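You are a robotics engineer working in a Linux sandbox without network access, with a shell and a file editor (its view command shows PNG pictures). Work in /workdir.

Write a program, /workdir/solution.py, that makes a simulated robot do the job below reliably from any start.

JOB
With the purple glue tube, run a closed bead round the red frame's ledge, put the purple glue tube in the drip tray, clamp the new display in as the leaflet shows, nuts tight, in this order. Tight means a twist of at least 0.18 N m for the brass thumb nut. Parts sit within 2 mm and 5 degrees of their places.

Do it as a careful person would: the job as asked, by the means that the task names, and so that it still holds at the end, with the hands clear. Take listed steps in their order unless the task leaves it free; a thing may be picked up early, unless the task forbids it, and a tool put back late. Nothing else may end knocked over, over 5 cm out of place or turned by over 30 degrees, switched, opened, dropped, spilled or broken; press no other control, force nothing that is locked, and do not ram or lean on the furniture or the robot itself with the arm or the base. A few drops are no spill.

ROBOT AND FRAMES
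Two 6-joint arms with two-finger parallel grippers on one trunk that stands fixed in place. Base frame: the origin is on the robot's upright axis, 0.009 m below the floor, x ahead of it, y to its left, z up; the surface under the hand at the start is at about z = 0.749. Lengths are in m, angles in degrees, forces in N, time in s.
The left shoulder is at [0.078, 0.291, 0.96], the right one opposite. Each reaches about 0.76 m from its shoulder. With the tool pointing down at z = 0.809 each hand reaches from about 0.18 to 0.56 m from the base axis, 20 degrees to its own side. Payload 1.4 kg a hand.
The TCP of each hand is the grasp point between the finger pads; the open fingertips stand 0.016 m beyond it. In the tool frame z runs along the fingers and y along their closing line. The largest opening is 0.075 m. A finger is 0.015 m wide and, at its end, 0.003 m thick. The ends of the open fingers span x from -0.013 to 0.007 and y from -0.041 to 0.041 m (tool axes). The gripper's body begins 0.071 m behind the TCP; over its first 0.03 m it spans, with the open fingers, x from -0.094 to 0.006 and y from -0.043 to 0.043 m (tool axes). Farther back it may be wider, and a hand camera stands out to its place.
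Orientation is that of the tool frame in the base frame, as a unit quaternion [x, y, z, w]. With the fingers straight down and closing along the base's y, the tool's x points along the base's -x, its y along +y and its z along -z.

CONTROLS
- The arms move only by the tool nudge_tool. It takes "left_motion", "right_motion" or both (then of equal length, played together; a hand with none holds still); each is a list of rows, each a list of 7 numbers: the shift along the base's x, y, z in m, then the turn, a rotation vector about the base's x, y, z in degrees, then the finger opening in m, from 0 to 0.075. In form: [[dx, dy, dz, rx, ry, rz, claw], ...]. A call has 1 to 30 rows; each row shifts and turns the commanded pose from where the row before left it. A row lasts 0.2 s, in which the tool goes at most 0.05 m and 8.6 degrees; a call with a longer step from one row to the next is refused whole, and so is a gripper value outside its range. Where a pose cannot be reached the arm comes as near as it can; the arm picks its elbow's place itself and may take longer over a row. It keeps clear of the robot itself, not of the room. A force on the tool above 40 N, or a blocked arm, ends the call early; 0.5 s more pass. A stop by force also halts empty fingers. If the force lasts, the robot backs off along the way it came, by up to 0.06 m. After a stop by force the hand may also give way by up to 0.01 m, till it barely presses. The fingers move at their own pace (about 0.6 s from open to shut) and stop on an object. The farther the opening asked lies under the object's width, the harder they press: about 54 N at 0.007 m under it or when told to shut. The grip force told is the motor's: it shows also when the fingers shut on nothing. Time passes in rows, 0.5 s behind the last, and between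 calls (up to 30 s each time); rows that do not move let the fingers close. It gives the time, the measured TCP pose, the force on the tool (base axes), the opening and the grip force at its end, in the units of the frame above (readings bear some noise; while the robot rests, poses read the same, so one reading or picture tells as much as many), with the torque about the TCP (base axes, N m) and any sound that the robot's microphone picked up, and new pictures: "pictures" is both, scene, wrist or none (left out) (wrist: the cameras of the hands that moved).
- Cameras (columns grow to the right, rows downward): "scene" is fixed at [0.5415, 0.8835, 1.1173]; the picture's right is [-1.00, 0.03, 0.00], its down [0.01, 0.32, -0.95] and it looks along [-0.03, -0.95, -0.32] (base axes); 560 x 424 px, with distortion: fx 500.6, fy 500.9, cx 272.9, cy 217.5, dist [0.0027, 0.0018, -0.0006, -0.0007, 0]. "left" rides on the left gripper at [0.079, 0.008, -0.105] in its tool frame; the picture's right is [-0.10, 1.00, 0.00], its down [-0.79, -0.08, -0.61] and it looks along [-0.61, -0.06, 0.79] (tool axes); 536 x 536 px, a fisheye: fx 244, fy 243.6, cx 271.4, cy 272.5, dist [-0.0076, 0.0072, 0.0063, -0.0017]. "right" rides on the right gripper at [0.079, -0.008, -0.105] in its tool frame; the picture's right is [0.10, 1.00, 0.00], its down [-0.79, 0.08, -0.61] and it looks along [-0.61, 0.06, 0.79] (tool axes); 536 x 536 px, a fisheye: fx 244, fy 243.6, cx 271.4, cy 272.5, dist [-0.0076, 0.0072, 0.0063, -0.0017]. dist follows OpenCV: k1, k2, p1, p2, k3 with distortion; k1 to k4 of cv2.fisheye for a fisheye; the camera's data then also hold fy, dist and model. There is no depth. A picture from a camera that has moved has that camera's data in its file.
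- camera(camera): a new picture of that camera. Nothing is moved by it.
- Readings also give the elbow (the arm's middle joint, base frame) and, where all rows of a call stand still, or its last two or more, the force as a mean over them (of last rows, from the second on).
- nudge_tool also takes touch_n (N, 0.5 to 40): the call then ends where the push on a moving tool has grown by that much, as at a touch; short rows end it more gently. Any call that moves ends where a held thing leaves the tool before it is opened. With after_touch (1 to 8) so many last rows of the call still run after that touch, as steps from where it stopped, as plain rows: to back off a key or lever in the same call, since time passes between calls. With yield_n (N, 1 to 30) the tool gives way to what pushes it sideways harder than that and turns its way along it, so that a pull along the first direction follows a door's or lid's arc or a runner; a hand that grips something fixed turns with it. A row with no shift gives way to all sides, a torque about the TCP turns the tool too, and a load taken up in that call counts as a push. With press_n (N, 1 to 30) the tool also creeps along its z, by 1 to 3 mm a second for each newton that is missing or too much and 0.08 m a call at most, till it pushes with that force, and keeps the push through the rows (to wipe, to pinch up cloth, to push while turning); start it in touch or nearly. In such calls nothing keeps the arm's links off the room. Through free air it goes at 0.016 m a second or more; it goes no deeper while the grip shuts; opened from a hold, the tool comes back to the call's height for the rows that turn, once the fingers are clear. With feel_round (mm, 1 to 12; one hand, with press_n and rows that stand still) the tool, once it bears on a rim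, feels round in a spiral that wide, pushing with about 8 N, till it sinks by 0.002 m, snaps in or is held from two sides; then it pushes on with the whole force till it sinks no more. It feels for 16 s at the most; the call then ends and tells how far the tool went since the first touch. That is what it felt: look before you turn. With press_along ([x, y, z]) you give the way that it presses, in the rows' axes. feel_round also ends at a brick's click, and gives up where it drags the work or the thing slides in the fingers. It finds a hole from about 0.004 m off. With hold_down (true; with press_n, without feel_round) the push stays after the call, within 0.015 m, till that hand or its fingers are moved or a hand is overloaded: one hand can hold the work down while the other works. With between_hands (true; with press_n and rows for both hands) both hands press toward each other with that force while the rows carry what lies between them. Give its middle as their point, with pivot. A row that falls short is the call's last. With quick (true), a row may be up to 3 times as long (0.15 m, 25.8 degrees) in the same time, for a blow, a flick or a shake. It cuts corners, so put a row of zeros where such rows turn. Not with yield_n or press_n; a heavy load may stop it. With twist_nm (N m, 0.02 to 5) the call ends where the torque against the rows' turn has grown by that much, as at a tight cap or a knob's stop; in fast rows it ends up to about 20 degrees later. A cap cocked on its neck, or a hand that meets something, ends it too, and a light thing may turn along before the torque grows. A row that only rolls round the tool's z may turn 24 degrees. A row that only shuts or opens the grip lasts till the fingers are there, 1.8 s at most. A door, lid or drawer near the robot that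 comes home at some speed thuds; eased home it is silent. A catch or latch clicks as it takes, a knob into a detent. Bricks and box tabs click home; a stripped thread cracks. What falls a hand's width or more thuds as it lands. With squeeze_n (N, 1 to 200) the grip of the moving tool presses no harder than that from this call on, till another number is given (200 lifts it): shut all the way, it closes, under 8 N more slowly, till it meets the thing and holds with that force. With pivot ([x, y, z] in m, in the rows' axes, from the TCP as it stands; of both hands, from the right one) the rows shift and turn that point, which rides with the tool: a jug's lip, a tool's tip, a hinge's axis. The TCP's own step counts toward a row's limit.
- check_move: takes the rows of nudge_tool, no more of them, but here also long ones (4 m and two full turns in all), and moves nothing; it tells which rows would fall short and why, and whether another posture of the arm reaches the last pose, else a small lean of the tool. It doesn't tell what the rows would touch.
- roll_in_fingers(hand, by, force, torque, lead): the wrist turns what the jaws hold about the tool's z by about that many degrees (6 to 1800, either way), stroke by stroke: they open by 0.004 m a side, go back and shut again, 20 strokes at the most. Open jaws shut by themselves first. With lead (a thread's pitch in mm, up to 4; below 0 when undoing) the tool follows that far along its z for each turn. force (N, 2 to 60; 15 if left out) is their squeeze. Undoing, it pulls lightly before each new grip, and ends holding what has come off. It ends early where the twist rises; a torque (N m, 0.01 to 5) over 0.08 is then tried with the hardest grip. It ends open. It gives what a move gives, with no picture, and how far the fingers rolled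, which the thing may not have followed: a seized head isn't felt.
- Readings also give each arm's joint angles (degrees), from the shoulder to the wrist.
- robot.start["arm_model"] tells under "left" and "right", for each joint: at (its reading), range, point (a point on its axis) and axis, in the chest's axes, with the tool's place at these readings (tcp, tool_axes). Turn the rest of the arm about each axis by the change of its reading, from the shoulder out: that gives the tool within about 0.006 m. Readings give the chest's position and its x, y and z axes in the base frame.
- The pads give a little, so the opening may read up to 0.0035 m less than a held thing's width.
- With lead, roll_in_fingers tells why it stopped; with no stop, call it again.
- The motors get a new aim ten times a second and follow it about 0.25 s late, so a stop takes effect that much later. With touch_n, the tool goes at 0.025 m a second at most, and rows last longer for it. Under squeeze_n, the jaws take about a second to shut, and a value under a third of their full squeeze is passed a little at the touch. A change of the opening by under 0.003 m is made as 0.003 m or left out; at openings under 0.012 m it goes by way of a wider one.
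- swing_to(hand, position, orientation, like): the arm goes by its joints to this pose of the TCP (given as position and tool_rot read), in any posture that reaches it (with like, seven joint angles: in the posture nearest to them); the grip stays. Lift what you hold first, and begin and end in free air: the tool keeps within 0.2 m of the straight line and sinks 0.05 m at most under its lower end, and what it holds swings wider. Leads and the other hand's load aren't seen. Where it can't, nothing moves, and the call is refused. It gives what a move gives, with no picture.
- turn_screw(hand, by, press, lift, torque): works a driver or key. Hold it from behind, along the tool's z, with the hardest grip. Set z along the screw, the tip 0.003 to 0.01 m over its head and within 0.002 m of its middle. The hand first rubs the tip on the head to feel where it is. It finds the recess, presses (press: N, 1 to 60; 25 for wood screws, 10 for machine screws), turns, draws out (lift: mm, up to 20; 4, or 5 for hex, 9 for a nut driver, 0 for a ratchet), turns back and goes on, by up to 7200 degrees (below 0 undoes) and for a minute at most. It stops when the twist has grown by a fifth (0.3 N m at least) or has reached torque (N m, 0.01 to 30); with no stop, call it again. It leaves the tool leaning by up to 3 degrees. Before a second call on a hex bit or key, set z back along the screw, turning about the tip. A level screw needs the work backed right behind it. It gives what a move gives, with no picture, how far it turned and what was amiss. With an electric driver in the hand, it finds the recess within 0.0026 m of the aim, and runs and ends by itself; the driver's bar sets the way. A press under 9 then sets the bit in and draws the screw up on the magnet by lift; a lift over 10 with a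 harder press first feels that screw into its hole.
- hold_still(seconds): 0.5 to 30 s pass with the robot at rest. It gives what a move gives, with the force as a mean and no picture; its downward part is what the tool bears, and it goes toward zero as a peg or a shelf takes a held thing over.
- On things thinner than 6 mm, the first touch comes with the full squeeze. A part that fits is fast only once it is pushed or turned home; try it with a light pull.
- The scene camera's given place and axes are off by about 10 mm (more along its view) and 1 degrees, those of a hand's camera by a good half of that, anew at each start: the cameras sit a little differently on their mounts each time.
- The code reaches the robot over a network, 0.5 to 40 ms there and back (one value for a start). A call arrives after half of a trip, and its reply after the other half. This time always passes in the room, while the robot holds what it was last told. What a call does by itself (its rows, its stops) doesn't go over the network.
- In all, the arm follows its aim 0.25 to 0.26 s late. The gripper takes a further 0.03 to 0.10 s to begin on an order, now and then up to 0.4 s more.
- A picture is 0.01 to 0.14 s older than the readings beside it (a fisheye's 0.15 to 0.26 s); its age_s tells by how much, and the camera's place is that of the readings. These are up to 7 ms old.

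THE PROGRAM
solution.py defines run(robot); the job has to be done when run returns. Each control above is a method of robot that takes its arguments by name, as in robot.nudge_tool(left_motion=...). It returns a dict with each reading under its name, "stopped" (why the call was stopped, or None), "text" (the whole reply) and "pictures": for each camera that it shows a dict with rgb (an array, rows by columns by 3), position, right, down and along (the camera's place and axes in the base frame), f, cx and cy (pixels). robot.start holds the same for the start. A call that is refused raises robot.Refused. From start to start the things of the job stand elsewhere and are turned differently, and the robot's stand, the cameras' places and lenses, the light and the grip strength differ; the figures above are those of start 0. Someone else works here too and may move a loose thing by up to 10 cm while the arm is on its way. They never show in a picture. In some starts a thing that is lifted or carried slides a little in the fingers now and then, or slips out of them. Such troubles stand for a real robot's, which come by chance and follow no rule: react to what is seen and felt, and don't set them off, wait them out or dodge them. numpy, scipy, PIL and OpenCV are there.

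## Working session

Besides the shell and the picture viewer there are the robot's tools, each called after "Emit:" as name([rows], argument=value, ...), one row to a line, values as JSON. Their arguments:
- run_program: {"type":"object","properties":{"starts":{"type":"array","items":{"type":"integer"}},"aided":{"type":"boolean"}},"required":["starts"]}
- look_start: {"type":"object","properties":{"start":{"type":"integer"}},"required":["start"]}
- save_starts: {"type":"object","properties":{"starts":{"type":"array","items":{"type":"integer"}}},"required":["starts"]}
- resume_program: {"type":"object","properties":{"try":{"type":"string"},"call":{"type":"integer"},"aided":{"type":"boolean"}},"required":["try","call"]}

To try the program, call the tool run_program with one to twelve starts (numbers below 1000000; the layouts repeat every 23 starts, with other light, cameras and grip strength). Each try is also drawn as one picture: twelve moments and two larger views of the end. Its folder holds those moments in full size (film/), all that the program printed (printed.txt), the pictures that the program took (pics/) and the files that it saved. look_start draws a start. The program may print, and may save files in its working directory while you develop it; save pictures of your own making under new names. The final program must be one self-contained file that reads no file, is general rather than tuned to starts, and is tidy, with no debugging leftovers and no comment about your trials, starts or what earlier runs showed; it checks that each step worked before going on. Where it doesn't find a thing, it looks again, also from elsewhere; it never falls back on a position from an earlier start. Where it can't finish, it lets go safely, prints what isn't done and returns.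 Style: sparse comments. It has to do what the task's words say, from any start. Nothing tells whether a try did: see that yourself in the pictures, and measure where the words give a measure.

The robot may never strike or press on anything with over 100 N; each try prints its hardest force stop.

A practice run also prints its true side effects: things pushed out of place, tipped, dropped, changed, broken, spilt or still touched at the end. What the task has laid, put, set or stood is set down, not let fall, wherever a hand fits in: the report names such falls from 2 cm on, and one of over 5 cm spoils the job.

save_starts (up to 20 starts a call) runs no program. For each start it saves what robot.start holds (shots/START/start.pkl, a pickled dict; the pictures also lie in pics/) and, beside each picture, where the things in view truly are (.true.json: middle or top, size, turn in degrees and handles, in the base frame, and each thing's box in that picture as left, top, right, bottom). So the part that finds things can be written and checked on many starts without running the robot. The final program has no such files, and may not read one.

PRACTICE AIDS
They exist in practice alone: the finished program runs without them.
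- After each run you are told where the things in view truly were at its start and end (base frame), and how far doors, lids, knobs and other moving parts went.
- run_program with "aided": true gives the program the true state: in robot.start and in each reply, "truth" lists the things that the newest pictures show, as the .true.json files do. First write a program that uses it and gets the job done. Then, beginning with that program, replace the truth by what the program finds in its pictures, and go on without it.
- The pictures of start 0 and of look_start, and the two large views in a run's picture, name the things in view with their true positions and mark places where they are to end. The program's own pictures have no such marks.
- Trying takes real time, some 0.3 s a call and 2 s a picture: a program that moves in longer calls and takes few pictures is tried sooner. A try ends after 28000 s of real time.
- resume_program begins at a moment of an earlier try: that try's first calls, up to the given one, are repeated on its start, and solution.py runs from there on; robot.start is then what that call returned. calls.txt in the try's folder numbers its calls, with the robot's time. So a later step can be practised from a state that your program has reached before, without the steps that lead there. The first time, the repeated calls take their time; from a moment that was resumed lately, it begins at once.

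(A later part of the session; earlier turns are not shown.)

```bash
cd /workdir && cat src/hands.py && python my/final.py && cmp solution.py old/solution_079.py && echo same
```

```text
# ------------------------------------------------------- picking and placing

class Handler(Lookout):
    """Takes things up and sets them down."""

    AWKWARD = 15

    def holds(self, thing, now=True):
        """The ways in which a thing is or can be held, cheapest first."""
        def drawback(arm, grasp):
            likeness = [norm(gap(T, thing.pose @ grasp) / metric([30] * 6)) for T in thing.tried]
            unseen = self.screened(thing, thing.approach(grasp, 0.012) @ arm.mount)
            cramped = thing in self.nuts and self.trunk.clearance(arm, arm.solve(thing.pose @ grasp)) < 0.018
            brushing = self.brushing(thing, grasp) if self.plate in self.fitted else 0
            return 5 * (unseen + 2 * cramped + np.exp(np.negative(likeness)).sum()) + brushing

        if now and thing.in_hand:
            return [(0, thing.hand, inv(thing.hold))]
        options = []
        for arm, (effort, grasp) in itertools.product(self.arms, thing.grasps()):
            cost = self.cost(arm, thing.pose @ grasp, thing.gape)
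            if cost < np.inf and arm.solve(thing.approach(grasp, 0.035)) is not None:
                options.append((effort + 0.6 * cost + drawback(arm, grasp), arm, grasp))
        return sorted(options, key=first)

    def brushing(self, thing, grasp):
        """The cost of gripping close to where the plate lies loose on the studs, which must not be touched."""
        room = Plate(moved(self.press.pose, Z * Plate.SEAT)).distance(apply(thing.pose @ grasp, hand_points(thing.gape)))
        return 40 * max(0, 1 - room / 0.016) ** 2

    def screened(self, thing, camera):
        return thing in self.nuts and self.room(np.linspace(camera[:3, 3], thing.centre + Z * 0.007, 20), thing) < 0.01

    def sight(self, thing, arm, spread, earlier=()):
        """Find a thing from the hand that is to take it; earlier views from other sides vote on how far off it is."""
        view = self.look(arm)
        if not self.screened(thing, view.pose):
            self.refit(thing, [view], thing.nearby * np.array(spread))
            fits = [thing.refound([other, view], thing.nearby * np.array(thing.spread)) for other in earlier]
            poses = np.array([*(fit.pose for fit in fits if fit.good), thing.pose])
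            middles = poses[:, :3] @ [*thing.blocks[0, :3], 1]
            thing.pose = thing.upright(poses[cdist(middles, middles).sum(0).argmin()])
            DEV.say("votes", (middles - thing.centre).ravel() / MM, DEV.err(self, thing, thing.pose))  #DEV

    def choose(self, holds, use):
        """The best of the holds with its whole cost, given the cost of using the thing so."""
        best = np.inf, None, None
        for cost, arm, grasp in holds:
            if cost < best[0]:
                best = min(best, (cost + use(arm, grasp), arm, grasp), key=first)
        return best

    def pick(self, thing, use):
        """Get a thing in hand in a way that serves its use, setting it down in between where it takes that."""
        if thing.lost:
            self.search(thing)
        cost, arm, grasp = self.choose(self.holds(thing), use)
        for _ in range(3):
            if cost <= self.AWKWARD or not thing.rigid or not self.shunt(thing, use, cost):
                break
            cost, arm, grasp = self.choose(self.holds(thing), use)
        if not arm:
            thing.lost = not thing.in_hand
            raise Setback(f"no hand can get at the {thing.name}")
        print(f"choose {thing.name} {arm.side} cost {cost:.1f} q", arm.load is None and deg(arm.solve(thing.pose @ grasp)).round(), f"tilt {deg(math.acos(-(thing.pose @ grasp)[2, 2])):.0f} b {self.brushing(thing, grasp):.1f} u {use(arm, grasp):.1f} s {self.screened(thing, thing.approach(grasp, 0.012) @ arm.mount):d}")  #DEV
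        self.take(thing, arm, grasp)
        return arm

    def take(self, thing, arm, grasp):
        if arm.load is thing:
            return
        arm.claw = OPEN
        self.park(self.other(arm))
        small, eye = thing.size < 0.03, apply(thing.approach(grasp, 0.035), arm.mount[:3, 3])
        views = self.glances(arm, thing.centre, max(0.04, thing.size), 1 + small, [eye])
        spread = 4, 4, 1, *[1 + thing.wobble / 3] * 2, thing.spread[5]
        views = [view for view in views if thing.refound([view], spread).good] or views
        self.refit(thing, views[-1:], spread)
        thing.tried.append(thing.pose @ grasp)
        self.travel(arm, thing.approach(grasp, 0.035))
        self.sight(thing, arm, (3, 3, 1, 1, 1, 3), views if small else ())
        hand = apply(thing.pose @ grasp, hand_points(thing.gape))
        if hand[:, 2].min() < self.table - 0.008 or self.room(hand, thing) < -0.002:
            raise Setback(f"the {thing.name} leaves no room for this grip")
        arm.claw = thing.gape
        arm.glide(thing.approach(grasp, 0.014))
        arm.settle(thing.approach(grasp, 0.012), within=(1.5, 1.5, 2, 2, 2, 2))
        self.sight(thing, arm, (2, 2, 0.3, 0.5, 0.5, 1))
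        arm.ease(thing.pose @ grasp, within=(1.2, 1.2, 0.8, 1.2, 1.2, 1.5))
        hold = thing.held(arm.tool)
        arm.clasp(thing.narrowest, 8)
        print(f"clasped {arm.opening:.4f}", arm.reply[arm.side + "_finger_force"])  #DEV
        if thing.fills(arm.opening):
            arm.grip(0, 2, squeeze_n=thing.squeeze)
        print(f"gripped {thing.name} {arm.opening:.4f}", arm.reply[arm.side + "_finger_force"])  #DEV
        if not thing.fills(arm.opening):
            raise Setback(f"the fingers missed the {thing.name}")
        if thing.home is None:
            thing.home = thing.pose
        thing.hold, thing.hand, arm.load = hold, arm, thing
        thing.seen, thing.tried = [], []
        arm.friction.forget(0.5)
        self.rise(arm, thing.lift, 0.025)

    def resting_places(self, thing):
        """Poses on free ground where a thing may be put for a while, the handiest first."""
        free = self.ground.free((thing.pose if thing.home is None else thing.home)[:3, 3] if thing is self.plate else None)
        spots = Ground.GRID[::4, ::4][free[::4, ::4] > 0.03] + Z * (self.table + 0.002)
        rim = studded(thing.solids, 0.012)
        for spot in sorted(spots, key=lambda spot: norm(spot - self.press.centre + X * 0.12)):
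            for place in (moved(way, spot) for way in thing.stances()):
                points = apply(place, rim)
                if free[self.ground.cells(points)].min() > 0.01 and self.room(points, thing) > 0.015:
                    yield place

    def shunt(self, thing, use, dearest):
        """Set a thing down where it can be taken up in a better way; tells whether there is such a place."""
        was, holds, plans, known = thing.pose, self.holds(thing)[:40], [], {}
        for place in itertools.islice(self.resting_places(thing), 60):
            if len(plans) >= 10:
                break
            cost, arm, grasp = self.choose(holds, lambda arm, grasp: self.turned(arm, thing, place, grasp, known)[0])
            if arm:
                thing.pose = place
                cost += self.choose(self.holds(thing, False), use)[0]
                thing.pose = was
                if cost < dearest:
                    plans.append((cost, arm, grasp, place))
        if plans:
            plans.sort(key=first)
            _, arm, grasp, _ = plans[0]
            print("shunt", len(plans), arm.side, plans[0][3][:3, 2:].T.ravel() * 100)  #DEV
            self.take(thing, arm, grasp)
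            self.set_down(arm, (self.turned(arm, thing, place, inv(thing.hold), {})[1] for *_, place in plans))
        return bool(plans)

    def placing(self, arm, thing, T):
        """The cost of bringing the hand down to T and letting go there."""
        cost = self.cost(arm, T, min(thing.width + 0.012, OPEN), thing)
        above = arm.solve(moved(T, Z * 0.02)) if cost < np.inf else None
        return np.inf if above is None or self.trunk.clearance(arm, above) < 0.003 else cost

    def turned(self, arm, thing, goal, grasp, known):
        """The cheapest of the ways round that a thing can go into its place, with its cost."""
        options = []
        for turn in rad(thing.turns):
            T = goal @ pose(axes=rot(Z * turn))
            key = arm, *np.round(T @ grasp, 3).ravel()
            if key not in known:
                known[key] = self.placing(arm, thing, T @ grasp)
            options.append((known[key], T))
        return min(options, key=first)

    def fitting(self, thing, goal):
        """Rates holds by how well they serve to put a thing at goal."""
        def use(arm, grasp):
            edge_on = thing in self.nuts and apply(grasp, arm.mount[:3, 3])[2] < 0.06
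            return self.turned(arm, thing, goal, grasp, known)[0] + self.AWKWARD * edge_on

        known = {}
        return use

    def bring(self, thing, goal):
        """Carry a thing to just above goal, watched by the other hand."""
        arm = self.pick(thing, self.fitting(thing, goal))
        cost, goal = self.turned(arm, thing, goal, inv(thing.hold), {})
        print(f"bring cost {cost:.1f}", cost < np.inf and deg(arm.solve(goal @ inv(thing.hold))).round())  #DEV
        if cost == np.inf:
            raise Setback(f"the {thing.name} cannot reach its place as it is held")
        self.travel(arm, moved(goal, Z * 0.016) @ inv(thing.hold))
        self.watch(arm, goal[:3, 3], 0.2, 35)
        self.measure(arm)
        self.close_in(arm, goal, 0.016)
        arm.glide(moved(goal, Z * 0.005) @ inv(thing.hold), 0.02)
        self.measure(arm)
        return arm, goal

    def close_in(self, arm, goal, height):
        """Lift a held thing that has strayed back to above its goal."""
        for _ in range(3):
            if norm(gap(arm.load.pose, goal)[:2]) > 0.009:
                self.rise(arm, 0.015)
                self.travel(arm, moved(goal, Z * height) @ inv(arm.load.hold))
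                self.measure(arm)

    def align(self, arm, goal, within):
        """Steer the held thing to goal(), till the cameras agree that it is there."""
        thing = arm.load
        for slack in (1.2, 1.2, 1.3, 1.5, 1.8, 2.2):
            self.close_in(arm, goal(), 0.012)
            arm.settle(goal() @ inv(thing.hold), thing.hold[:3, 3], within, 16)
            self.measure(arm)
            miss = arm.miss(goal() @ inv(thing.hold), thing.hold[:3, 3], within)
            DEV.say("align", miss)  #DEV
            if norm(miss.reshape(2, 3), axis=1).max() < slack:
                return
        raise Setback(f"the {thing.name} does not come to rest over its place")

    def release(self, arm, height=0.035, back=0.0):
        if arm.load: arm.load.seen = []  #DEV
        arm.load = None
        arm.grip(min(OPEN, arm.opening + 0.014), 3)
        arm.friction.forget(0.5)
        if back:
            arm.glide(arm.tool @ pose(-Z * back), 0.03, free=False)
        self.rise(arm, height)

    def check(self, thing, goal, within):
        """See that a thing that was let go lies in its place."""
        thing.pose = goal
        views = [self.anchor(arm) for arm in self.arms]
        self.refit(thing, views, (3, 3, 3, 2, 2, thing.spread[5]))
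        print(f"check {thing.name}", gap(np.eye(4), inv(goal) @ thing.pose) / metric(np.ones(6)))  #DEV
        if not thing.near(goal, within):
            raise Setback(f"the {thing.name} does not sit right")

    def set_down(self, arm, places):
        """Put a held thing at the first of the places to which there is a clear way."""
        thing = arm.load
        self.park(self.other(arm))
        for T in (place @ inv(thing.hold) for place in places):
            above = moved(T, Z * 0.02)
            if self.placing(arm, thing, T) < np.inf and self.route(arm, arm.reach(above))[0] >= self.LEAST_SPARE:
                self.travel(arm, above)
                arm.glide(moved(T, Z * 0.004), 0.02)
                arm.settle(T, within=(3, 3, 1.2, 3, 3, 3), tries=4, free=False)
                return self.release(arm)
        raise Setback(f"there is no place to put the {thing.name}")
unused []
 in showing {'T'}
lines 2398 longest 150 False
same
```

```bash
cd /workdir && cat src/things.py && cat my/pv.py && cat my/com.py && cat my/v1.py && cat my/ed.py
```

```text
# ---------------------------------------------------- the things of the job

NEARBY = 0.005 * np.array([0 * X, X, -X, Y, -Y])


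def level(T):
    return pose(T[:3, 3], rot(Z * math.atan2(T[1, 0], T[0, 0])))


def merit(fit):
    return fit.support * fit.count ** 0.25


def blocks(*rows):
    """Rounded upright boxes from rows of (x, y, half x, half y, corner radius, bottom, top) in mm."""
    return np.array([[x, y, (low + high) / 2, a - r, b - r, (high - low) / 2, r] for x, y, a, b, r, low, high in rows]) * MM


def pinch(azimuth, tilt, clear, bite=0.007):
    """Tool pose whose fingertips end clear above a thing's underside and by bite past its middle."""
    height = clear + 0.007 * math.cos(tilt) + 0.006 * abs(math.sin(tilt))
    return pose(Z * height, facing(azimuth, tilt)) @ pose(Z * (bite - 0.016))


class Thing:
    """A thing of the job: how it looks, what room it takes and how it is held."""

    period, rest, size, sure = 180, 0.0, 0.05, 0.6
    spread, play, wobble = (6, 6, 8, 6, 6, 4), (2, 2, 2, 2, 2, 2), 0.0
    spots, tint, tinge = np.zeros((0, 3)), LIGHT, 0.15
    squeeze, gape, narrowest, weight, nearby, rigid = 12, OPEN, 0.0, 0.0, 1.0, True

    def __init__(self, T=None):
        self.pose, self.lost = T, T is None
        self.home = self.hold = self.hand = None
        self.seen, self.tried = [], []

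    @property
    def centre(self):
        return apply(self.pose, self.blocks[0, :3])

    @property
    def in_hand(self):
        return self.hand is not None and self.hand.load is self

    def distance(self, points, radii=0):
        p = abs(apply(inv(self.pose), points)[:, None] - self.blocks[:, :3]) - self.blocks[:, 3:6]
        side = norm(np.maximum(p[..., :2], 0), axis=2) + np.minimum(p[..., :2].max(2), 0) - self.blocks[:, 6]
        outside = np.hypot(np.maximum(side, 0), np.maximum(p[..., 2], 0))
        return ((outside + np.minimum(np.maximum(side, p[..., 2]), 0)).min(1) - radii).min()

    def near(self, T, within):
        return (abs(gap(np.eye(4), inv(T) @ self.pose)) < metric(within)).all()

    def coloured(self, views, T):
        shares = [np.zeros(0)]
        for view in views if len(self.spots) else []:
            uv = view.pixel(apply(T, self.spots))
            colour = view.sample(view.rgb, uv)[view.sees(uv)]
            shares.append(colour @ self.tint / (colour.mean(1) + 10))
        shares = np.concatenate(shares)
        self.shares = shares  #DEV
        return (shares < self.tinge).sum() <= 0.25 * len(shares)

    def upright(self, T):
        return level(T) if T[2, 2] > math.cos(rad(self.wobble)) else T

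    def showing(self, T):
        return self.edges

    def match(self, views, guess, spread=None, reaches=(8, 4, 2), prior=None):
        fit = Fit(views, self.showing(guess), guess, self.spread if spread is None else spread, reaches, prior)
        close = min(norm(gap(view.pose, fit.pose)[:3]) for view in views) < 0.5
        fit.good = close and fit.support > self.sure and fit.count > 15 and self.coloured(views, fit.pose)
        return fit

    def refound(self, views, spread):
        shifts = *NEARBY, 0.005 * Z, -0.005 * Z
        return max((self.match(views, moved(self.pose, shift), spread, prior=self.pose) for shift in shifts), key=counted)

    def polish(self, views, fit):
        """Hop out of a fit that has caught on other edges near by."""
        for _ in range(3):
            ray = unit(fit.pose[:3, 3] - views[-1].pose[:3, 3])
            hops = [0.003 * depth * ray + 0.25 * fit.pose[:3, :3] @ shift for depth in (0, 1, -1) for shift in NEARBY]
            best = max((self.match(views, moved(fit.pose, hop), self.play, (2.5, 2, 2), fit.pose) for hop in hops), key=counted)
            if best.count < 1.03 * fit.count + 2:
                break
            fit = best
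        return fit

    def track(self, views):
        """The thing's pose in the hand, from views placed in the tool's frame."""
        fit = other = self.match(views, self.hold, self.play, (6, 3, 2))
        swings = [pose(axes=rot(Y * angle)) for angle in rad([-30, -20, -12, -5, 5, 12, 20, 30])]
        slides = [pose(shift * far) for shift in NEARBY[1:, [0, 2, 1]] for far in (1, 2.5)]
        for enough, slips in ((0.8, swings + slides), (0.52, [slide @ swing for slide in slides for swing in swings])):
            if other.support < enough:
                other = max(other, *(self.match(views, T @ self.hold, self.play, (10, 5, 3, 2)) for T in slips), key=merit)
        if other.count > 1.2 * fit.count and other.support > 1.25 * fit.support:
            fit = other
        if not self.rigid:
            return fit
        fit, earlier, self.seen = self.polish(views, fit), self.seen[-6:], views
        if earlier:
            joint = self.polish(earlier + views, self.match(earlier + views, self.hold, self.play, (3, 2)))
            steady = self.match(views, joint.pose, np.full(6, 0.001), (2,))
            if steady.count > 0.87 * fit.count:
                fit, self.seen = steady, earlier + views
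        return fit

    def seeds(self, views, ground, count):
        return scan(views, self.edges, ground, rad(np.arange(0, self.period, 5)), count)

    def candidates(self, views, ground, count=10):
        fits = [self.match(nearest(views, T @ pose(self.blocks[0, :3]), self.size), T) for T in self.seeds(views, ground, count)]
        return sorted((fit for fit in fits if fit.good), key=merit, reverse=True)

    def grasps(self):
        return [((tilt / 40) ** 2, pinch(rad(azimuth), rad(tilt), self.clear)) for azimuth in self.azimuths for tilt in self.tilts]

    def stances(self):
        return [pose(axes=rot(Z * turn)) for turn in rad(np.arange(0, self.period, 30))]

    def approach(self, grasp, distance):
        return moved(self.pose @ grasp, Z * distance)

    def fills(self, opening):
        return -0.0045 < opening - self.width < 0.0012

    def held(self, tool):
        hold = inv(tool) @ self.pose
        middle = apply(hold, Z * inv(hold)[2, 3])
        return moved(hold, -Y * middle[1])


class Press(Thing):
    name, period, rest, sure = "press", 360, -TABLE_Z, 0.8
    spread = (20, 20, 30, 6, 6, 5)
    edges = PRESS_EDGES
    blocks = blocks((0, 0, 66, 112, 0, -12, 0), (0, 0, 36, 78, 8, 0, 6), *((x, y, 3, 3, 3, 0, 35) for x, y, _ in STUDS / MM))


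class Tray(Thing):
    name, sure = "drip tray", 0.5
    spread = (6, 6, 2, 0.4, 0.4, 4)
    edges = TRAY_EDGES
    blocks = blocks((0, 0, 110, 42, 0, 0, 4), *((107 * s, 0, 3, 42, 0, 0, 18) for s in (1, -1)),
                    *((0, 40 * s, 110, 3, 0, 0, 18) for s in (1, -1)))


class Stand(Thing):
    name, period, size, sure = "glue stand", 1, 0.03, 0.33
    spread = (6, 6, 2, 0.1, 0.1, 1)
    edges = staticmethod(stand_edges)
    blocks = blocks((0, 0, 20, 20, 20, 0, 62), (0, 0, 35, 35, 35, 0, 5))


class Tube(Thing):
    name, size, sure, lift = "glue tube", 0.02, 0.4, 0.09
    width, squeeze, gape, weight, rigid = 0.018, 8, 0.055, 0.4, False
    nearby = np.array([0.1, 1, 0.2, 1, 0.2, 0.5])
    spread, play = (5, 5, 5, 4, 4, 20), (4, 4, 3, 3, 3, 1)
    solids = TUBE_SOLIDS
    blocks = blocks((0, 0, 21, 12, 10, 22, 153), (0, 0, 3, 3, 3, 0, 22))

    @staticmethod
    def standing(T):
        return T[2, 2] > 0.7

    @property
    def sheathed(self):
        return self.standing(self.pose)

    @staticmethod
    def edges(eye, above=0.0):
        edges = np.concatenate([tube_outline(eye), tube_edges(eye)])
        return edges[edges["at"][:, 2] > above]

    def showing(self, T):
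        return functools.partial(self.edges, above=(0.1 * T[2, 2] - 0.044) * (self.standing(T) and not self.in_hand))

    def seeds(self, views, ground, count):
        """Upright or leaning in the stand, or lying once it has been in a hand."""
        leans = [0 * X, *(rot(Z * heading) @ X * lean for heading in rad(np.arange(0, 360, 30)) for lean in rad([14, 26]))]
        seeds = [T @ pose(Z * 0.062 + 0.01 * np.cross(lean, Z), rot(lean)) @ pose(Z * (0.03 * norm(lean) - 0.05), rot(Z * yaw))
                 for T in scan(views, stand_edges, ground, np.zeros(1), 2)
                 for lean in (leans if self.hand else leans[:1]) for yaw in rad([0, 45, 90, 135])]
        if not self.hand:
            return seeds
        flat = self.lying(0, 90, 0, 0.083)
        ground, count = ground + Z * 0.016, count // 2
        outlined = scan(views, shifted(self.edges(Y), flat), ground, rad(np.arange(0, 360, 5)), count)
        ways = [self.lying(*way) for way in itertools.product((0, 180), (96, 84), (0, 30, -30), (0.075, 0.083, 0.091))]
        return seeds + [T @ way for T in (*outlined, *purple_patches(views, ground)) for way in ways]

    def candidates(self, views, ground, count=10):
        def close(T):
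            return nearest(views, T @ pose(Z * 0.088), self.size)

        def fitted(T):
            return self.match(close(T), T)

        def purple(T):
            return purpleness(close(T), apply(T, TUBE_LABEL)).mean() > 0.012

        fits = sorted((fit for fit in map(fitted, self.seeds(views, ground, count)) if purple(fit.pose)), key=merit)
        fits = [fit for up in (True, False) for fit in [fit for fit in fits if self.standing(fit.pose) == up][-4:]]
        for turns in ((0, 30, 60, 90, -60, -30), (0, 12, -12)):
            fits = [max(fit, *(fitted(fit.pose @ pose(Z * slide, rot(Z * turn))) for turn in rad(turns) for slide in (0, 0.006, -0.006)),
                        key=merit) for fit in fits]
        return [fit for fit in fits if fit.good and purple(fit.pose) and (self.standing(fit.pose) or fit.support > 0.52)]

    @staticmethod
    def lying(heading, pitch, roll, middle):
        return pose(-Z * 0.004, rot(Z * rad(heading)) @ rot(X * rad(pitch)) @ rot(Z * rad(roll))) @ pose(-Z * middle)

    def stances(self):
        return [moved(self.lying(heading, 80, roll, 0.076), Z * 0.028) for heading in range(0, 360, 30) for roll in range(0, 360, 45)]

    def grasps(self):
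        turns, backs = (range(-30, 31, 15), [0]) if self.sheathed else (range(-90, 90, 15), [0.011])
        return [(((tilt - 55) / 20) ** 2 + abs(turn) / 20, pose(Z * 0.095, facing(rad(side + turn), rad(tilt))) @ pose(-Z * back))
                for side in (0, 180) for turn in turns for tilt in (45, 55, 65, 75, 90) for back in backs]

    def approach(self, grasp, distance):
        T = self.pose @ grasp
        return moved(T, -1.6 * distance * unit(T[:3, 2] * [1, 1, 0.3]) if self.sheathed else Z * distance)

    def fills(self, opening):
        return 0.011 < opening < 0.045

    def held(self, tool):
        hold = super().held(tool)
        return hold @ pose(axes=rot(Z * self.sheathed * wrap(math.atan2(-hold[1, 0], hold[1, 1]), np.pi)))


class Display(Thing):
    name, period, rest = "display", 360, 0.012
    edges, solids = DISPLAY_EDGES, [DISPLAY_SOLID]
    blocks = blocks((0, 0, 34, 76.5, 8, 0, 3))
    spots, tint = circle(0.002, 0.003, (0, 0.062), 4), RED
    width, squeeze, weight, clear, lift = 0.068, 30, 0.6, -0.001, 0.03
    # Shutting all the way with a finger on its edge would flip it over.
    narrowest = 0.06
    azimuths, tilts, turns = (-90, 90), range(-15, 46, 5), (0,)


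class Pad(Thing):
    name, rest, sure = "rubber pad", 0.012, 0.48
    solids = [PAD_SOLID]
    blocks = blocks((0, 0, 28, 72, 0, 0, 8))
    spots, tint = rounded(0.02, 0.064, 0.008), ORANGE
    width, squeeze, weight, clear, lift = 0.056, 22, 0.7, 0.002, 0.03
    azimuths, tilts, turns = (-90, 90), range(-15, 46, 5), (0, 180)

    def edges(self, eye):
        """The rubber is narrower while it is squeezed."""
        return pad_edges(eye, 27.1 if self.in_hand else 27.83)


class CoveredPad(Pad):
    """The rubber looks pale through the plate."""

    tinge, sure = 0.03, 0.35


class Plate(Thing):
    name, rest, size, sure = "press plate", 0.012, 0.06, 0.55
    edges, solids, holes = staticmethod(plate_edges), [SHEET, KNOB], STUDS * [1, 1, 0]
    blocks = blocks((0, 0, 62, 84, 0, 0, 8), (0, 0, 15, 15, 15, 8, 35), (0, 0, 62, 84, 0, -16, 0))
    width, squeeze, gape, weight, clear, lift = 0.03, 40, 0.06, 2.5, 0.014, 0.035
    azimuths, tilts, turns = range(0, 360, 10), range(0, 56, 5), (0, 180)
    SEAT = 0.0155

    def stances(self):
        return [moved(T, Z * 0.009) for T in super().stances()]


class Nut(Thing):
    name, period, size, sure = "thumb nut", 1, 0.01, 0.42
    spread, play, wobble = (6, 6, 6, 10, 10, 0.01), (2, 2, 2, 0.5, 0.5, 0.01), 13
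    solids, holes = [NUT_SOLID], np.zeros((1, 3))
    blocks = blocks((0, 0, 13, 13, 13, 0, 14))
    spots, tint = circle(0.007, 0.011, count=8), BRASS
    width, squeeze, gape, weight, clear, lift = 0.026, 30, 0.042, 0.5, 0.003, 0.03
    turns = range(0, 360, 15)
    stud, thread, drags = None, 0.0047, ()

    def edges(self, eye):
        """In the hand's shade, contrast tells more than colour."""
        brassy = nut_edges(eye)
        plain = brassy.copy()
        plain["kind"] = EITHER
        return np.concatenate([brassy, plain]) if self.in_hand else brassy

    def showing(self, T):
        return self.edges if self.in_hand or abs(T[2, 2]) > 0.7 else tipped_nut_edges

    def candidates(self, views, ground, count=10):
        """A nut rests flat or on its rim; unless it is the right way up, it has to show plainly."""
        return [fit for fit in super().candidates(views, ground, count)
                if fit.pose[2, 2] > 0.9 or fit.support > (0.65 if 0.3 < abs(fit.pose[2, 2]) < 0.9 else 0.53)]

    @staticmethod
    def on_rim(heading):
        return pose(Z * 0.0125, rot(Z * rad(heading)) @ rot(Y * rad(90))) @ pose(-Z * 0.009)

    def seeds(self, views, ground, count):
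        ways = [np.eye(4)]
        if self.home is not None:
            ways += [*map(self.on_rim, range(0, 360, 30)), pose(Z * 0.014, rot(Y * np.pi))]
        return [T @ way for T in super().seeds(views, ground, count) for way in ways]

    def stances(self):
        return [np.eye(4), *map(self.on_rim, range(45, 360, 90) if self.pose[2, 2] < 0.5 else ())]

    def grasps(self):
        usual = itertools.product(self.turns, (0, 10, 20, 30, 40, 46, 50, 55, 60, 75, 90, 110, 130, 143, -130, -110, -90), [0.007])
        far = itertools.product(range(0, 360, 4), (46, 49, 52, 54), [0.003])
        return [(min(abs(tilt) / 40, 1.5) ** 2 + 500 * (0.007 - bite), pinch(rad(azimuth), rad(tilt), self.clear, bite))
                for azimuth, tilt, bite in (*usual, *far)]
import sys,re,glob; sys.path.insert(0,'my')
from com import *
rows=[]
for f in sorted(glob.glob('runs/*/end.pkl')):
    name=f[5:-8]
    if int(name[:3])<50: continue
    txt=open(f[:-7]+'detail.txt').read()
    M=re.findall(r'\] (?:anchor|WEAK) \w+ (\d+) (\S+) \[.*?\]\n\[\d+\] (?:anchor|WEAK) (\w+) (\d+) (\S+) \[(.*?)\]\n\[(\d+)\] measure\d* press plate (\d+) (\S+) .*at \[(.*?)\].*ERR \[(.*?)\]',txt)
    if len(M)<4: continue
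    try: r=Run(name)
    except Exception as e: continue
    n=int(M[2][6]);P=inv(r.job.press.pose);eye=apply(P,r.looks[n][1][3][:3,3]);w=apply(P,r.looks[n-1][1][3][:3,3])
    E=np.array([m[10].split() for m in M],float);J=np.array([m[5].split() for m in M[2:]],float)
    rows.append((round(deg(math.atan2(abs(eye[1]),eye[0]))),name[:3]+name[9:].rjust(5),M[0][2][0],round(norm(eye[:2])*1000),'w%d'%(norm(w)*100),'n%d'%len(M),round(np.mean([float(m[3]) for m in M])),'%.2f'%np.mean([float(m[4]) for m in M]),'J%.1f,%.1f'%(np.sqrt((J[:,:2]**2).sum(1).mean()),np.sqrt((J[:,2]**2).mean())),'E%.1f,%.1f'%(np.sqrt((E[:,:2]**2).sum(1).mean()),E[:,2].std())))
for k,row in enumerate(sorted(rows)): print(*row,end='\n' if k%2 else '   |   ')
import pickle,sys
sys.path.insert(0,'/workdir/my')
from plot import *
from mont import mont
for f in ['kin','cam','fit','grip','arm','press','tube','parts','scan','things','plan','look','hands','job']: exec(open(f'/workdir/src/{f}.py').read())
exec(open('/workdir/my/pk.py').read())
np.set_printoptions(precision=2,suppress=True,linewidth=170)
def ortho(v,T,w,h,res,z=0,how=cv2.INTER_CUBIC):
    # T: object->camera ; columns = -y, rows = -x
    yy,xx=np.meshgrid(-np.arange(-w/2,w/2+res/2,res),-np.arange(-h/2,h/2+res/2,res))
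    return np.clip(v.sample(v.rgb,v.project(apply(T,np.stack([xx,yy,xx*0+z],-1))),how),0,255)
def load6(s):
    st,L=pickle.load(open(f'/workdir/runs/006_start{s}/log.pkl','rb'))
    V=[]
    for side in L:
        for l in L[side]:
            if l[0]=='view':
                v=View(l[2]['pictures'][side]);v.side=side;v.o=l[2];v.cmd=l[1];V.append(v)
    tr={t['name']:t for t in st['truth']}
    return st,V,tr
def draw(v,T,edges=None,m=None,s=3,box=None,gain=1.0,flip=True,pts=None):
    if edges is not None and m is None: m=Match(v,T,edges,2)
    if callable(edges): edges=edges(inv(T)[:3,3])
    uv=np.zeros((0,2))
    if edges is not None:
        eye=inv(T)[:3,3];facing=((eye-edges['at'])*edges['out']).sum(1)>0
        uv=v.project(apply(T,edges['at']-np.outer(edges['drop']*facing,Z)))
    uv2=v.project(apply(T,pts)) if pts is not None else np.zeros((0,2))
    if box is None: box=(0,0,v.rgb.shape[1],v.rgb.shape[0])
    elif np.isscalar(box):
        a=np.r_[uv,uv2];c=(a.min(0)+a.max(0))/2;x0,y0=np.clip(c-box/2,0,np.array(v.rgb.shape[1::-1])-box).astype(int);box=(x0,y0,x0+box,y0+box)
    x0,y0,x1,y1=box
    im=v.rgb*gain
    im=im+(v.usable==0)[...,None]*np.array([0,0,25],np.float32)
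    im=cv2.resize(im[y0:y1,x0:x1],None,fx=s,fy=s,interpolation=cv2.INTER_CUBIC).clip(0,255).astype(np.uint8)
    def dot(p,c,r=1): cv2.circle(im,tuple(int(a) for a in ((p-[x0,y0]+.5)*s-.5)*16),int(r*13),c,-1,cv2.LINE_AA,4)
    good=np.zeros(len(uv),bool)
    if m is not None and len(m.found)==len(uv): good[m.found]=abs(m.errors(T))<.9
    for p,g in zip(uv,good): dot(p,(0,255,255) if g else (255,0,255))
    for p in uv2: dot(p,(255,255,0),1.5)
    return im[::-1,::-1].copy() if flip and v.fisheye else im
def nominal(side):
    s=1 if side=='left' else -1
    A=np.array([[-.0977*s,.9952,0],[-.7872,-.0772*s,-.612],[-.609,-.0598*s,.791]]).T
    return pose((.0795,.0078*s,-.105),rot(rotvec(A)))
def toolpose(o,side): return pose(o[side+'_position'],Rotation.from_quat(o[side+'_tool_rot']).as_matrix())
def mounts(st): return {s:find_mount(View(st['pictures'][s]),s,toolpose(st,s),st[s+'_opening'])[0] for s in['left','right']}
def balance(v):
    c=np.median(v.rgb[455:490,255:290].reshape(-1,3),0);c=v.rgb[455:490,255:290].reshape(-1,3).mean(0)
    v.rgb=v.rgb*(c.mean()/c).astype(np.float32);return c
def loadrun(name,f='log.pkl'):
    st,d,r=pload(f'/workdir/runs/{name}/{f}')
    V={}
    for side in d:
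        V[side]=[]
        for l in d[side]['log']:
            if isinstance(l[0],str):
                v=View(l[-1]['pictures'][side]);v.q,v.aim,v.tool,v.opening=l[1:5];v.H=d[side]['mount'];v.C=v.tool@v.H;v.truth=l[-1].get('truth');v.side=side
                hide(v,inv(v.H),gripper_solids(v.opening));V[side].append(v)
    return st,d,r,V
def locate(v,press,edges=None,wide=True):
    f=max((Fit([(v,v.C)],PRESS_EDGES if edges is None else edges,press@pose(d),(20,20,20,5,5,5),(16,8,4,2),press) for d in [(0,0,0),(0,.015,0),(0,-.015,0),(.012,0,0),(-.012,0,0)][:5 if wide else 1]),key=lambda f:f.count)
    v.P=inv(f.pose)@v.C;v.fit=f
    return v.P
def side_ortho(v,T,w,z0,z1,res):
    # T object->camera; plane through the object's z axis facing the camera
    e=inv(T)[:3,3];u=unit(np.cross(Z,e))
    a,z=np.meshgrid(np.arange(-w/2,w/2+res/2,res),np.arange(z1,z0-res/2,-res))
    im=np.clip(v.sample(v.rgb,v.project(apply(T,a[...,None]*u+z[...,None]*Z)),cv2.INTER_CUBIC),0,255)
    return im
def grid(im,x0,y0,res,step=.005,sx=1,sy=-1):
    im=np.ascontiguousarray(im.clip(0,255).astype(np.uint8));h,w=im.shape[:2]
    for k in range(-200,200):
        x=int(round((k*step-x0)/res*sx));y=int(round((k*step-y0)/res*sy))
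        if 0<=x<w: im[::6,x]=(0,255,255);cv2.putText(im,'%g'%round(k*step*1000),(x-6,h-4),0,.35,(255,255,0))
        if 0<=y<h: im[y,::6]=(0,255,255);cv2.putText(im,'%g'%round(k*step*1000),(0,y-2),0,.35,(255,255,0))
    return im
from scipy.spatial import cKDTree
def curve(v,T,edges):
    eye=inv(T)[:3,3]
    if callable(edges): edges=edges(eye)
    facing=((eye-edges['at'])*edges['out']).sum(1)>0
    P=edges['at']-np.outer(edges['drop']*facing,Z);uv=v.project(apply(T,P))
    al=unit(v.project(apply(T,P+1e-4*edges['along']))-uv+1e-12);n=al[:,::-1]*[1,-1]
    n*=np.where((n*(v.project(apply(T,P+1e-4*edges['out']))-uv)).sum(1)<0,-1,1)[:,None]
    return uv,n
def tune(model,N,groups,spread,sig=1.0,rounds=3):
    # groups: list of [sights,pose]; model(P) with attribute access
    K=list(N);g0=np.array([N[k] for k in K],float);g=g0.copy();mk=lambda g:model(type('P',(),dict(zip(K,g))))
    sc=np.r_[np.array(spread[:3])*1e-3,rad(spread[3:])];pri=[G[1] for G in groups]
    for it in range(rounds):
        E=mk(g);Es=[mk(g+.05*d) for d in np.eye(len(g))];H=np.eye(len(g))/sig**2;b=(g-g0)/sig**2;al=[]
        for G,p0 in zip(groups,pri):
            f=Fit(G[0],E,G[1],spread,(3,2),p0);G[1]=f.pose
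            def err(E,T):
                r=[]
                for v,m in zip(G[0],f.matches):
                    C=v.pose
                    if not len(m.pixels): continue
                    uv,n=curve(v,inv(C)@T,E);k=cKDTree(np.c_[uv,n*3]).query(np.c_[m.view.project(apply(inv(C)@f.pose,m.points)),m.normal*3])[1];r.append(((uv[k]-m.pixels)*n[k]).sum(1))
                return np.concatenate(r)
            e=err(E,f.pose);w=np.concatenate([m.weight for m in f.matches])/(1+(e/.6)**2)**2/.5**2;al.append(e)
            Jg=np.stack([(err(x,f.pose)-e)/.05 for x in Es],1).clip(-6,6);Jp=np.stack([(err(E,f.pose@pose(d[:3]*sc[:3]*1e-3,rot(d[3:]*sc[3:]*1e-3)))-e)/1e-3 for d in np.eye(6)],1)
            A=np.linalg.inv(Jp.T@(Jp*w[:,None])+np.eye(6));B=Jg.T@(Jp*w[:,None])
            H+=Jg.T@(Jg*w[:,None])-B@A@B.T;b+=Jg.T@(w*e)
        g=g-np.linalg.solve(H,b);e=np.concatenate(al);print('tune',it,len(e),np.median(abs(e)))
    s=np.sqrt(np.diag(np.linalg.inv(H)));print(', '.join(f'{k}={x:.2f}' for k,x in zip(K,g)),'\n sig',s)
    return mk(g)
def cal6(s):
    import os
    st,V,tr=load6(s);fn=f'/tmp/cal6_{s}.pkl'
    f=tr['red frame'];press=pose(np.array(f['centre'])-[0,0,.004],rot(Z*rad(f['yaw']+180)))
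    if os.path.exists(fn): H,Cs=pickle.load(open(fn,'rb'))
    else: H,Cs=mounts(st),None
    for v in V: v.H=H[v.side];hide(v,inv(v.H),gripper_solids(v.o[v.side+'_opening']))
    if Cs is None:
        for side in H:
            ch=Chain(side,st);off=np.zeros(6);seen=[];W=[v for v in V if v.side==side]
            for v in W:
                v.q=ch.joints(v.o);v.C=ch.forward(v.q+off)@v.H;locate(v,press,wide=len(seen)<4)
                v.ok=v.fit.support>.6 and v.fit.count>150
                if v.ok:
                    seen.append((v.q,v.P@inv(v.H)))
                    off=least_squares(lambda x:np.r_[np.ravel([gap(ch.forward(q+x),press@T)/np.repeat([.001,rad(.25)],3) for q,T in seen]),x/rad(2)],off,loss='soft_l1').x
            for v in W: v.C=ch.forward(v.q+off)@v.H
            print(s,side,len(seen),deg(off))
        Cs=[v.C for v in V];pickle.dump((H,Cs),open(fn,'wb'))
    for v,C in zip(V,Cs): v.C=C
    return st,V,tr,press

def load30(s):
    st,d,r=pload(f'/workdir/runs/030_start{s}/log.pkl');V=[];tr={t['name']:t for t in st['truth']}
    ch={k:Chain(k,st) for k in d}
    for side,tag,q,op,p,t in r['data']:
        v=View(p);v.side,v.tag,v.q,v.H,v.chain=side,tag,q,d[side]['mount'],ch[side];hide(v,inv(v.H),gripper_solids(op));v.pose=v.chain.forward(q)@v.H;V.append(v)
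        for x in t: tr[x['name']]=x
    nuts=[t for t in st['truth'] if 'nut' in t['name']]
    return V,tr,nuts,r['press']

class Fake: pass
def cal30(s):
    """calibrated views of run 030 in the true frame"""
    import os
    st,d,r=pload(f'/workdir/runs/030_start{s}/log.pkl');V,tr,nuts,press=load30(s);fn=f'/tmp/arms30_{s}.pkl'
    if os.path.exists(fn): A=pload(fn)
    else:
        rb=Fake();rb.start=st;A={k:Arm(rb,k) for k in d}
        for v in V:
            f=max([Fit([v],PRESS_EDGES,T,(20,20,30,6,6,5),(12,6,3,2)) for T in scan([v],PRESS_EDGES,.752,rad(np.arange(-20,21,5)),2)],key=lambda f:f.count)
            if f.support>.8 and f.count>150: A[v.side].sightings.append(sighting(v,f,.0005,rad(.08)))
        for a in A.values(): a.calibrate(press);a.robot=None;a.reply=None;print(np.mean([a.misfit(x,press)**2 for x in a.sightings]).round(2),end=' ')
        pdump(A,fn)
    for v in V: v.pose=A[v.side].place(v.q)@v.H
    return V,tr,nuts,press,A
def mosaic(V,c,w,h,res,z,R=np.eye(3),p=2):
    yy,xx=np.meshgrid(-np.arange(-w/2,w/2+res/2,res),-np.arange(-h/2,h/2+res/2,res));P=np.stack([xx,yy,xx*0],-1)@R.T+[c[0],c[1],z];t=0;W=1e-9
    for v in V:
        uv=v.pixel(P);k=(v.sees(uv)*sharpness(v,P)**p)[...,None];t=t+v.sample(v.rgb,uv,cv2.INTER_CUBIC)*k;W=W+k
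    return (t/W).clip(0,255).astype(np.uint8)
def show(im,name='m0'): cv2.imwrite(f'/workdir/my/{name}.png',np.ascontiguousarray(np.asarray(im).clip(0,255).astype(np.uint8)[...,::-1]))
class DEV:
    shots=0;tries=3
    say=staticmethod(lambda *a:None);tell=staticmethod(lambda *a:None)
class Run:
    """a recorded try: job (end state or snapshot) and its pictures by shot number"""
    def __init__(s,name,snap='end'):
        import glob
        s.dir=glob.glob(f'/workdir/runs/{name}')[0];s.job=pload(f'{s.dir}/end.pkl');s.looks={}
        for a in s.job.arms:
            for l in a.log:
                if isinstance(l[0],str): s.looks[l[4]]=(a,l)
        s.files=sorted((f for f in glob.glob(s.dir+'/pics/*.png') if not os.path.basename(f).startswith('000_') and 'scene' not in f),key=lambda f:int(os.path.basename(f).split('_')[0]))
        s.first=max(s.looks)-len(s.files)+1
        if snap!='end': s.job=pload(f'{s.dir}/{snap}.pkl')
    def view(s,n,fresh=False):
        import json
        a,l=s.looks[n];f=s.files[n-s.first];d=json.load(open(f[:-3]+'json'));d['rgb']=cv2.imread(f)[...,::-1]
        v=View(d);v.q,v.arm,v.opening,v.truth,v.load=l[1],a,l[2],l[5],l[6]
        v.pose=l[7] if len(l)>7 else l[3]
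        if fresh:
            loc=a.local;a.local=loc*0;v.pose=a.place(v.q)@a.mount;a.local=loc
        v.tool=v.pose@inv(a.mount)
        return v.without(v.tool,gripper_solids(l[2]))
    def true(s,name,n=None):
        out={}
        for k in ([n] if n else sorted(s.looks)):
            for t in s.looks[k][1][5] or []:
                if name in t['name']: out[tuple(np.round(t['centre'],2))]=(apply(s.job.press.pose@inv(s.job.true),t['centre']),t)
        return list(out.values())
def crop(v,T,edges=None,box=100,s=3,pts=None,gain=1.):
    return draw(v,inv(v.pose)@T,edges,box=box,s=s,pts=pts if edges is not None or pts is not None else np.zeros((1,3)),gain=gain)
def tile(ims,cols):
    h=max(i.shape[0] for i in ims);w=max(i.shape[1] for i in ims);ims=[np.pad(i,((0,h-i.shape[0]),(0,w-i.shape[1]),(0,0))) for i in ims]
    ims+=[ims[0]*0]*(-len(ims)%cols);return np.vstack([np.hstack(ims[k:k+cols]) for k in range(0,len(ims),cols)])
import sys,collections,inspect; sys.path.insert(0,'my')
import com
from com import *
src=open('src/plan.py').read();src=src[src.index('    def vantage'):];src=src[:src.index('            if (apart(balls(arm, q), busy)')]
src+='''            tests=(apart(balls(arm, q), busy) > 0.05,self.leeway(arm, q, bulk).min() > 0.025,cdist(sight, screen).min() > 0.014,apart(np.c_[sight, np.zeros(len(sight))], balls(other, other.q)[:11]) > 0.01,self.room(sight, self.tube, other.load) > 0.002,self.trunk.distance(sight) > 0.015)
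            C[''.join(str(int(t)) for t in tests)]+=1
            if all(tests[:5]) and C['n']<6: C['n']+=1;print('   %.1f'%_,sight[0],'trunk %.0f'%(1000*self.trunk.distance(sight)),'route %.0f'%(1000*self.route(arm,q)[0]))
        print(len(options),'apart lee screen balls room trunk',{k:v for k,v in C.items() if k.count('0')<2});C.clear();raise Setback('x')
'''
import textwrap;C=collections.Counter();exec(textwrap.dedent(src));Bench.vantage=vantage
r=Run('080_start213');job=r.job;L,R=job.arms
print(deg(L.q).round(),deg(R.q).round(),job.leeway(L,L.q,job.bulk(L)))
with contextlib.suppress(Setback): job.centred()
R.q=r.looks[72][1][1];R.load=job.plate
with contextlib.suppress(Setback): job.watch(R,apply(job.press.pose,Z*.038),.2,35)
def sub(f,*pairs):
    p=f'/workdir/src/{f}.py' if '/' not in f else '/workdir/'+f;s=open(p).read()
    for a,b in zip(pairs[::2],pairs[1::2]):
        assert s.count(a)==1,(f,s.count(a),a)
        s=s.replace(a,b)
    open(p,'w').write(s)
def put(f,start,end,new):
    p=f'/workdir/src/{f}.py' if '/' not in f else '/workdir/'+f;s=open(p).read();assert s.count(start)==1,(s.count(start),start);a=s.index(start);b=s.index(end,a+1) if end else len(s)
    open(p,'w').write(s[:a]+new+s[b:])
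```

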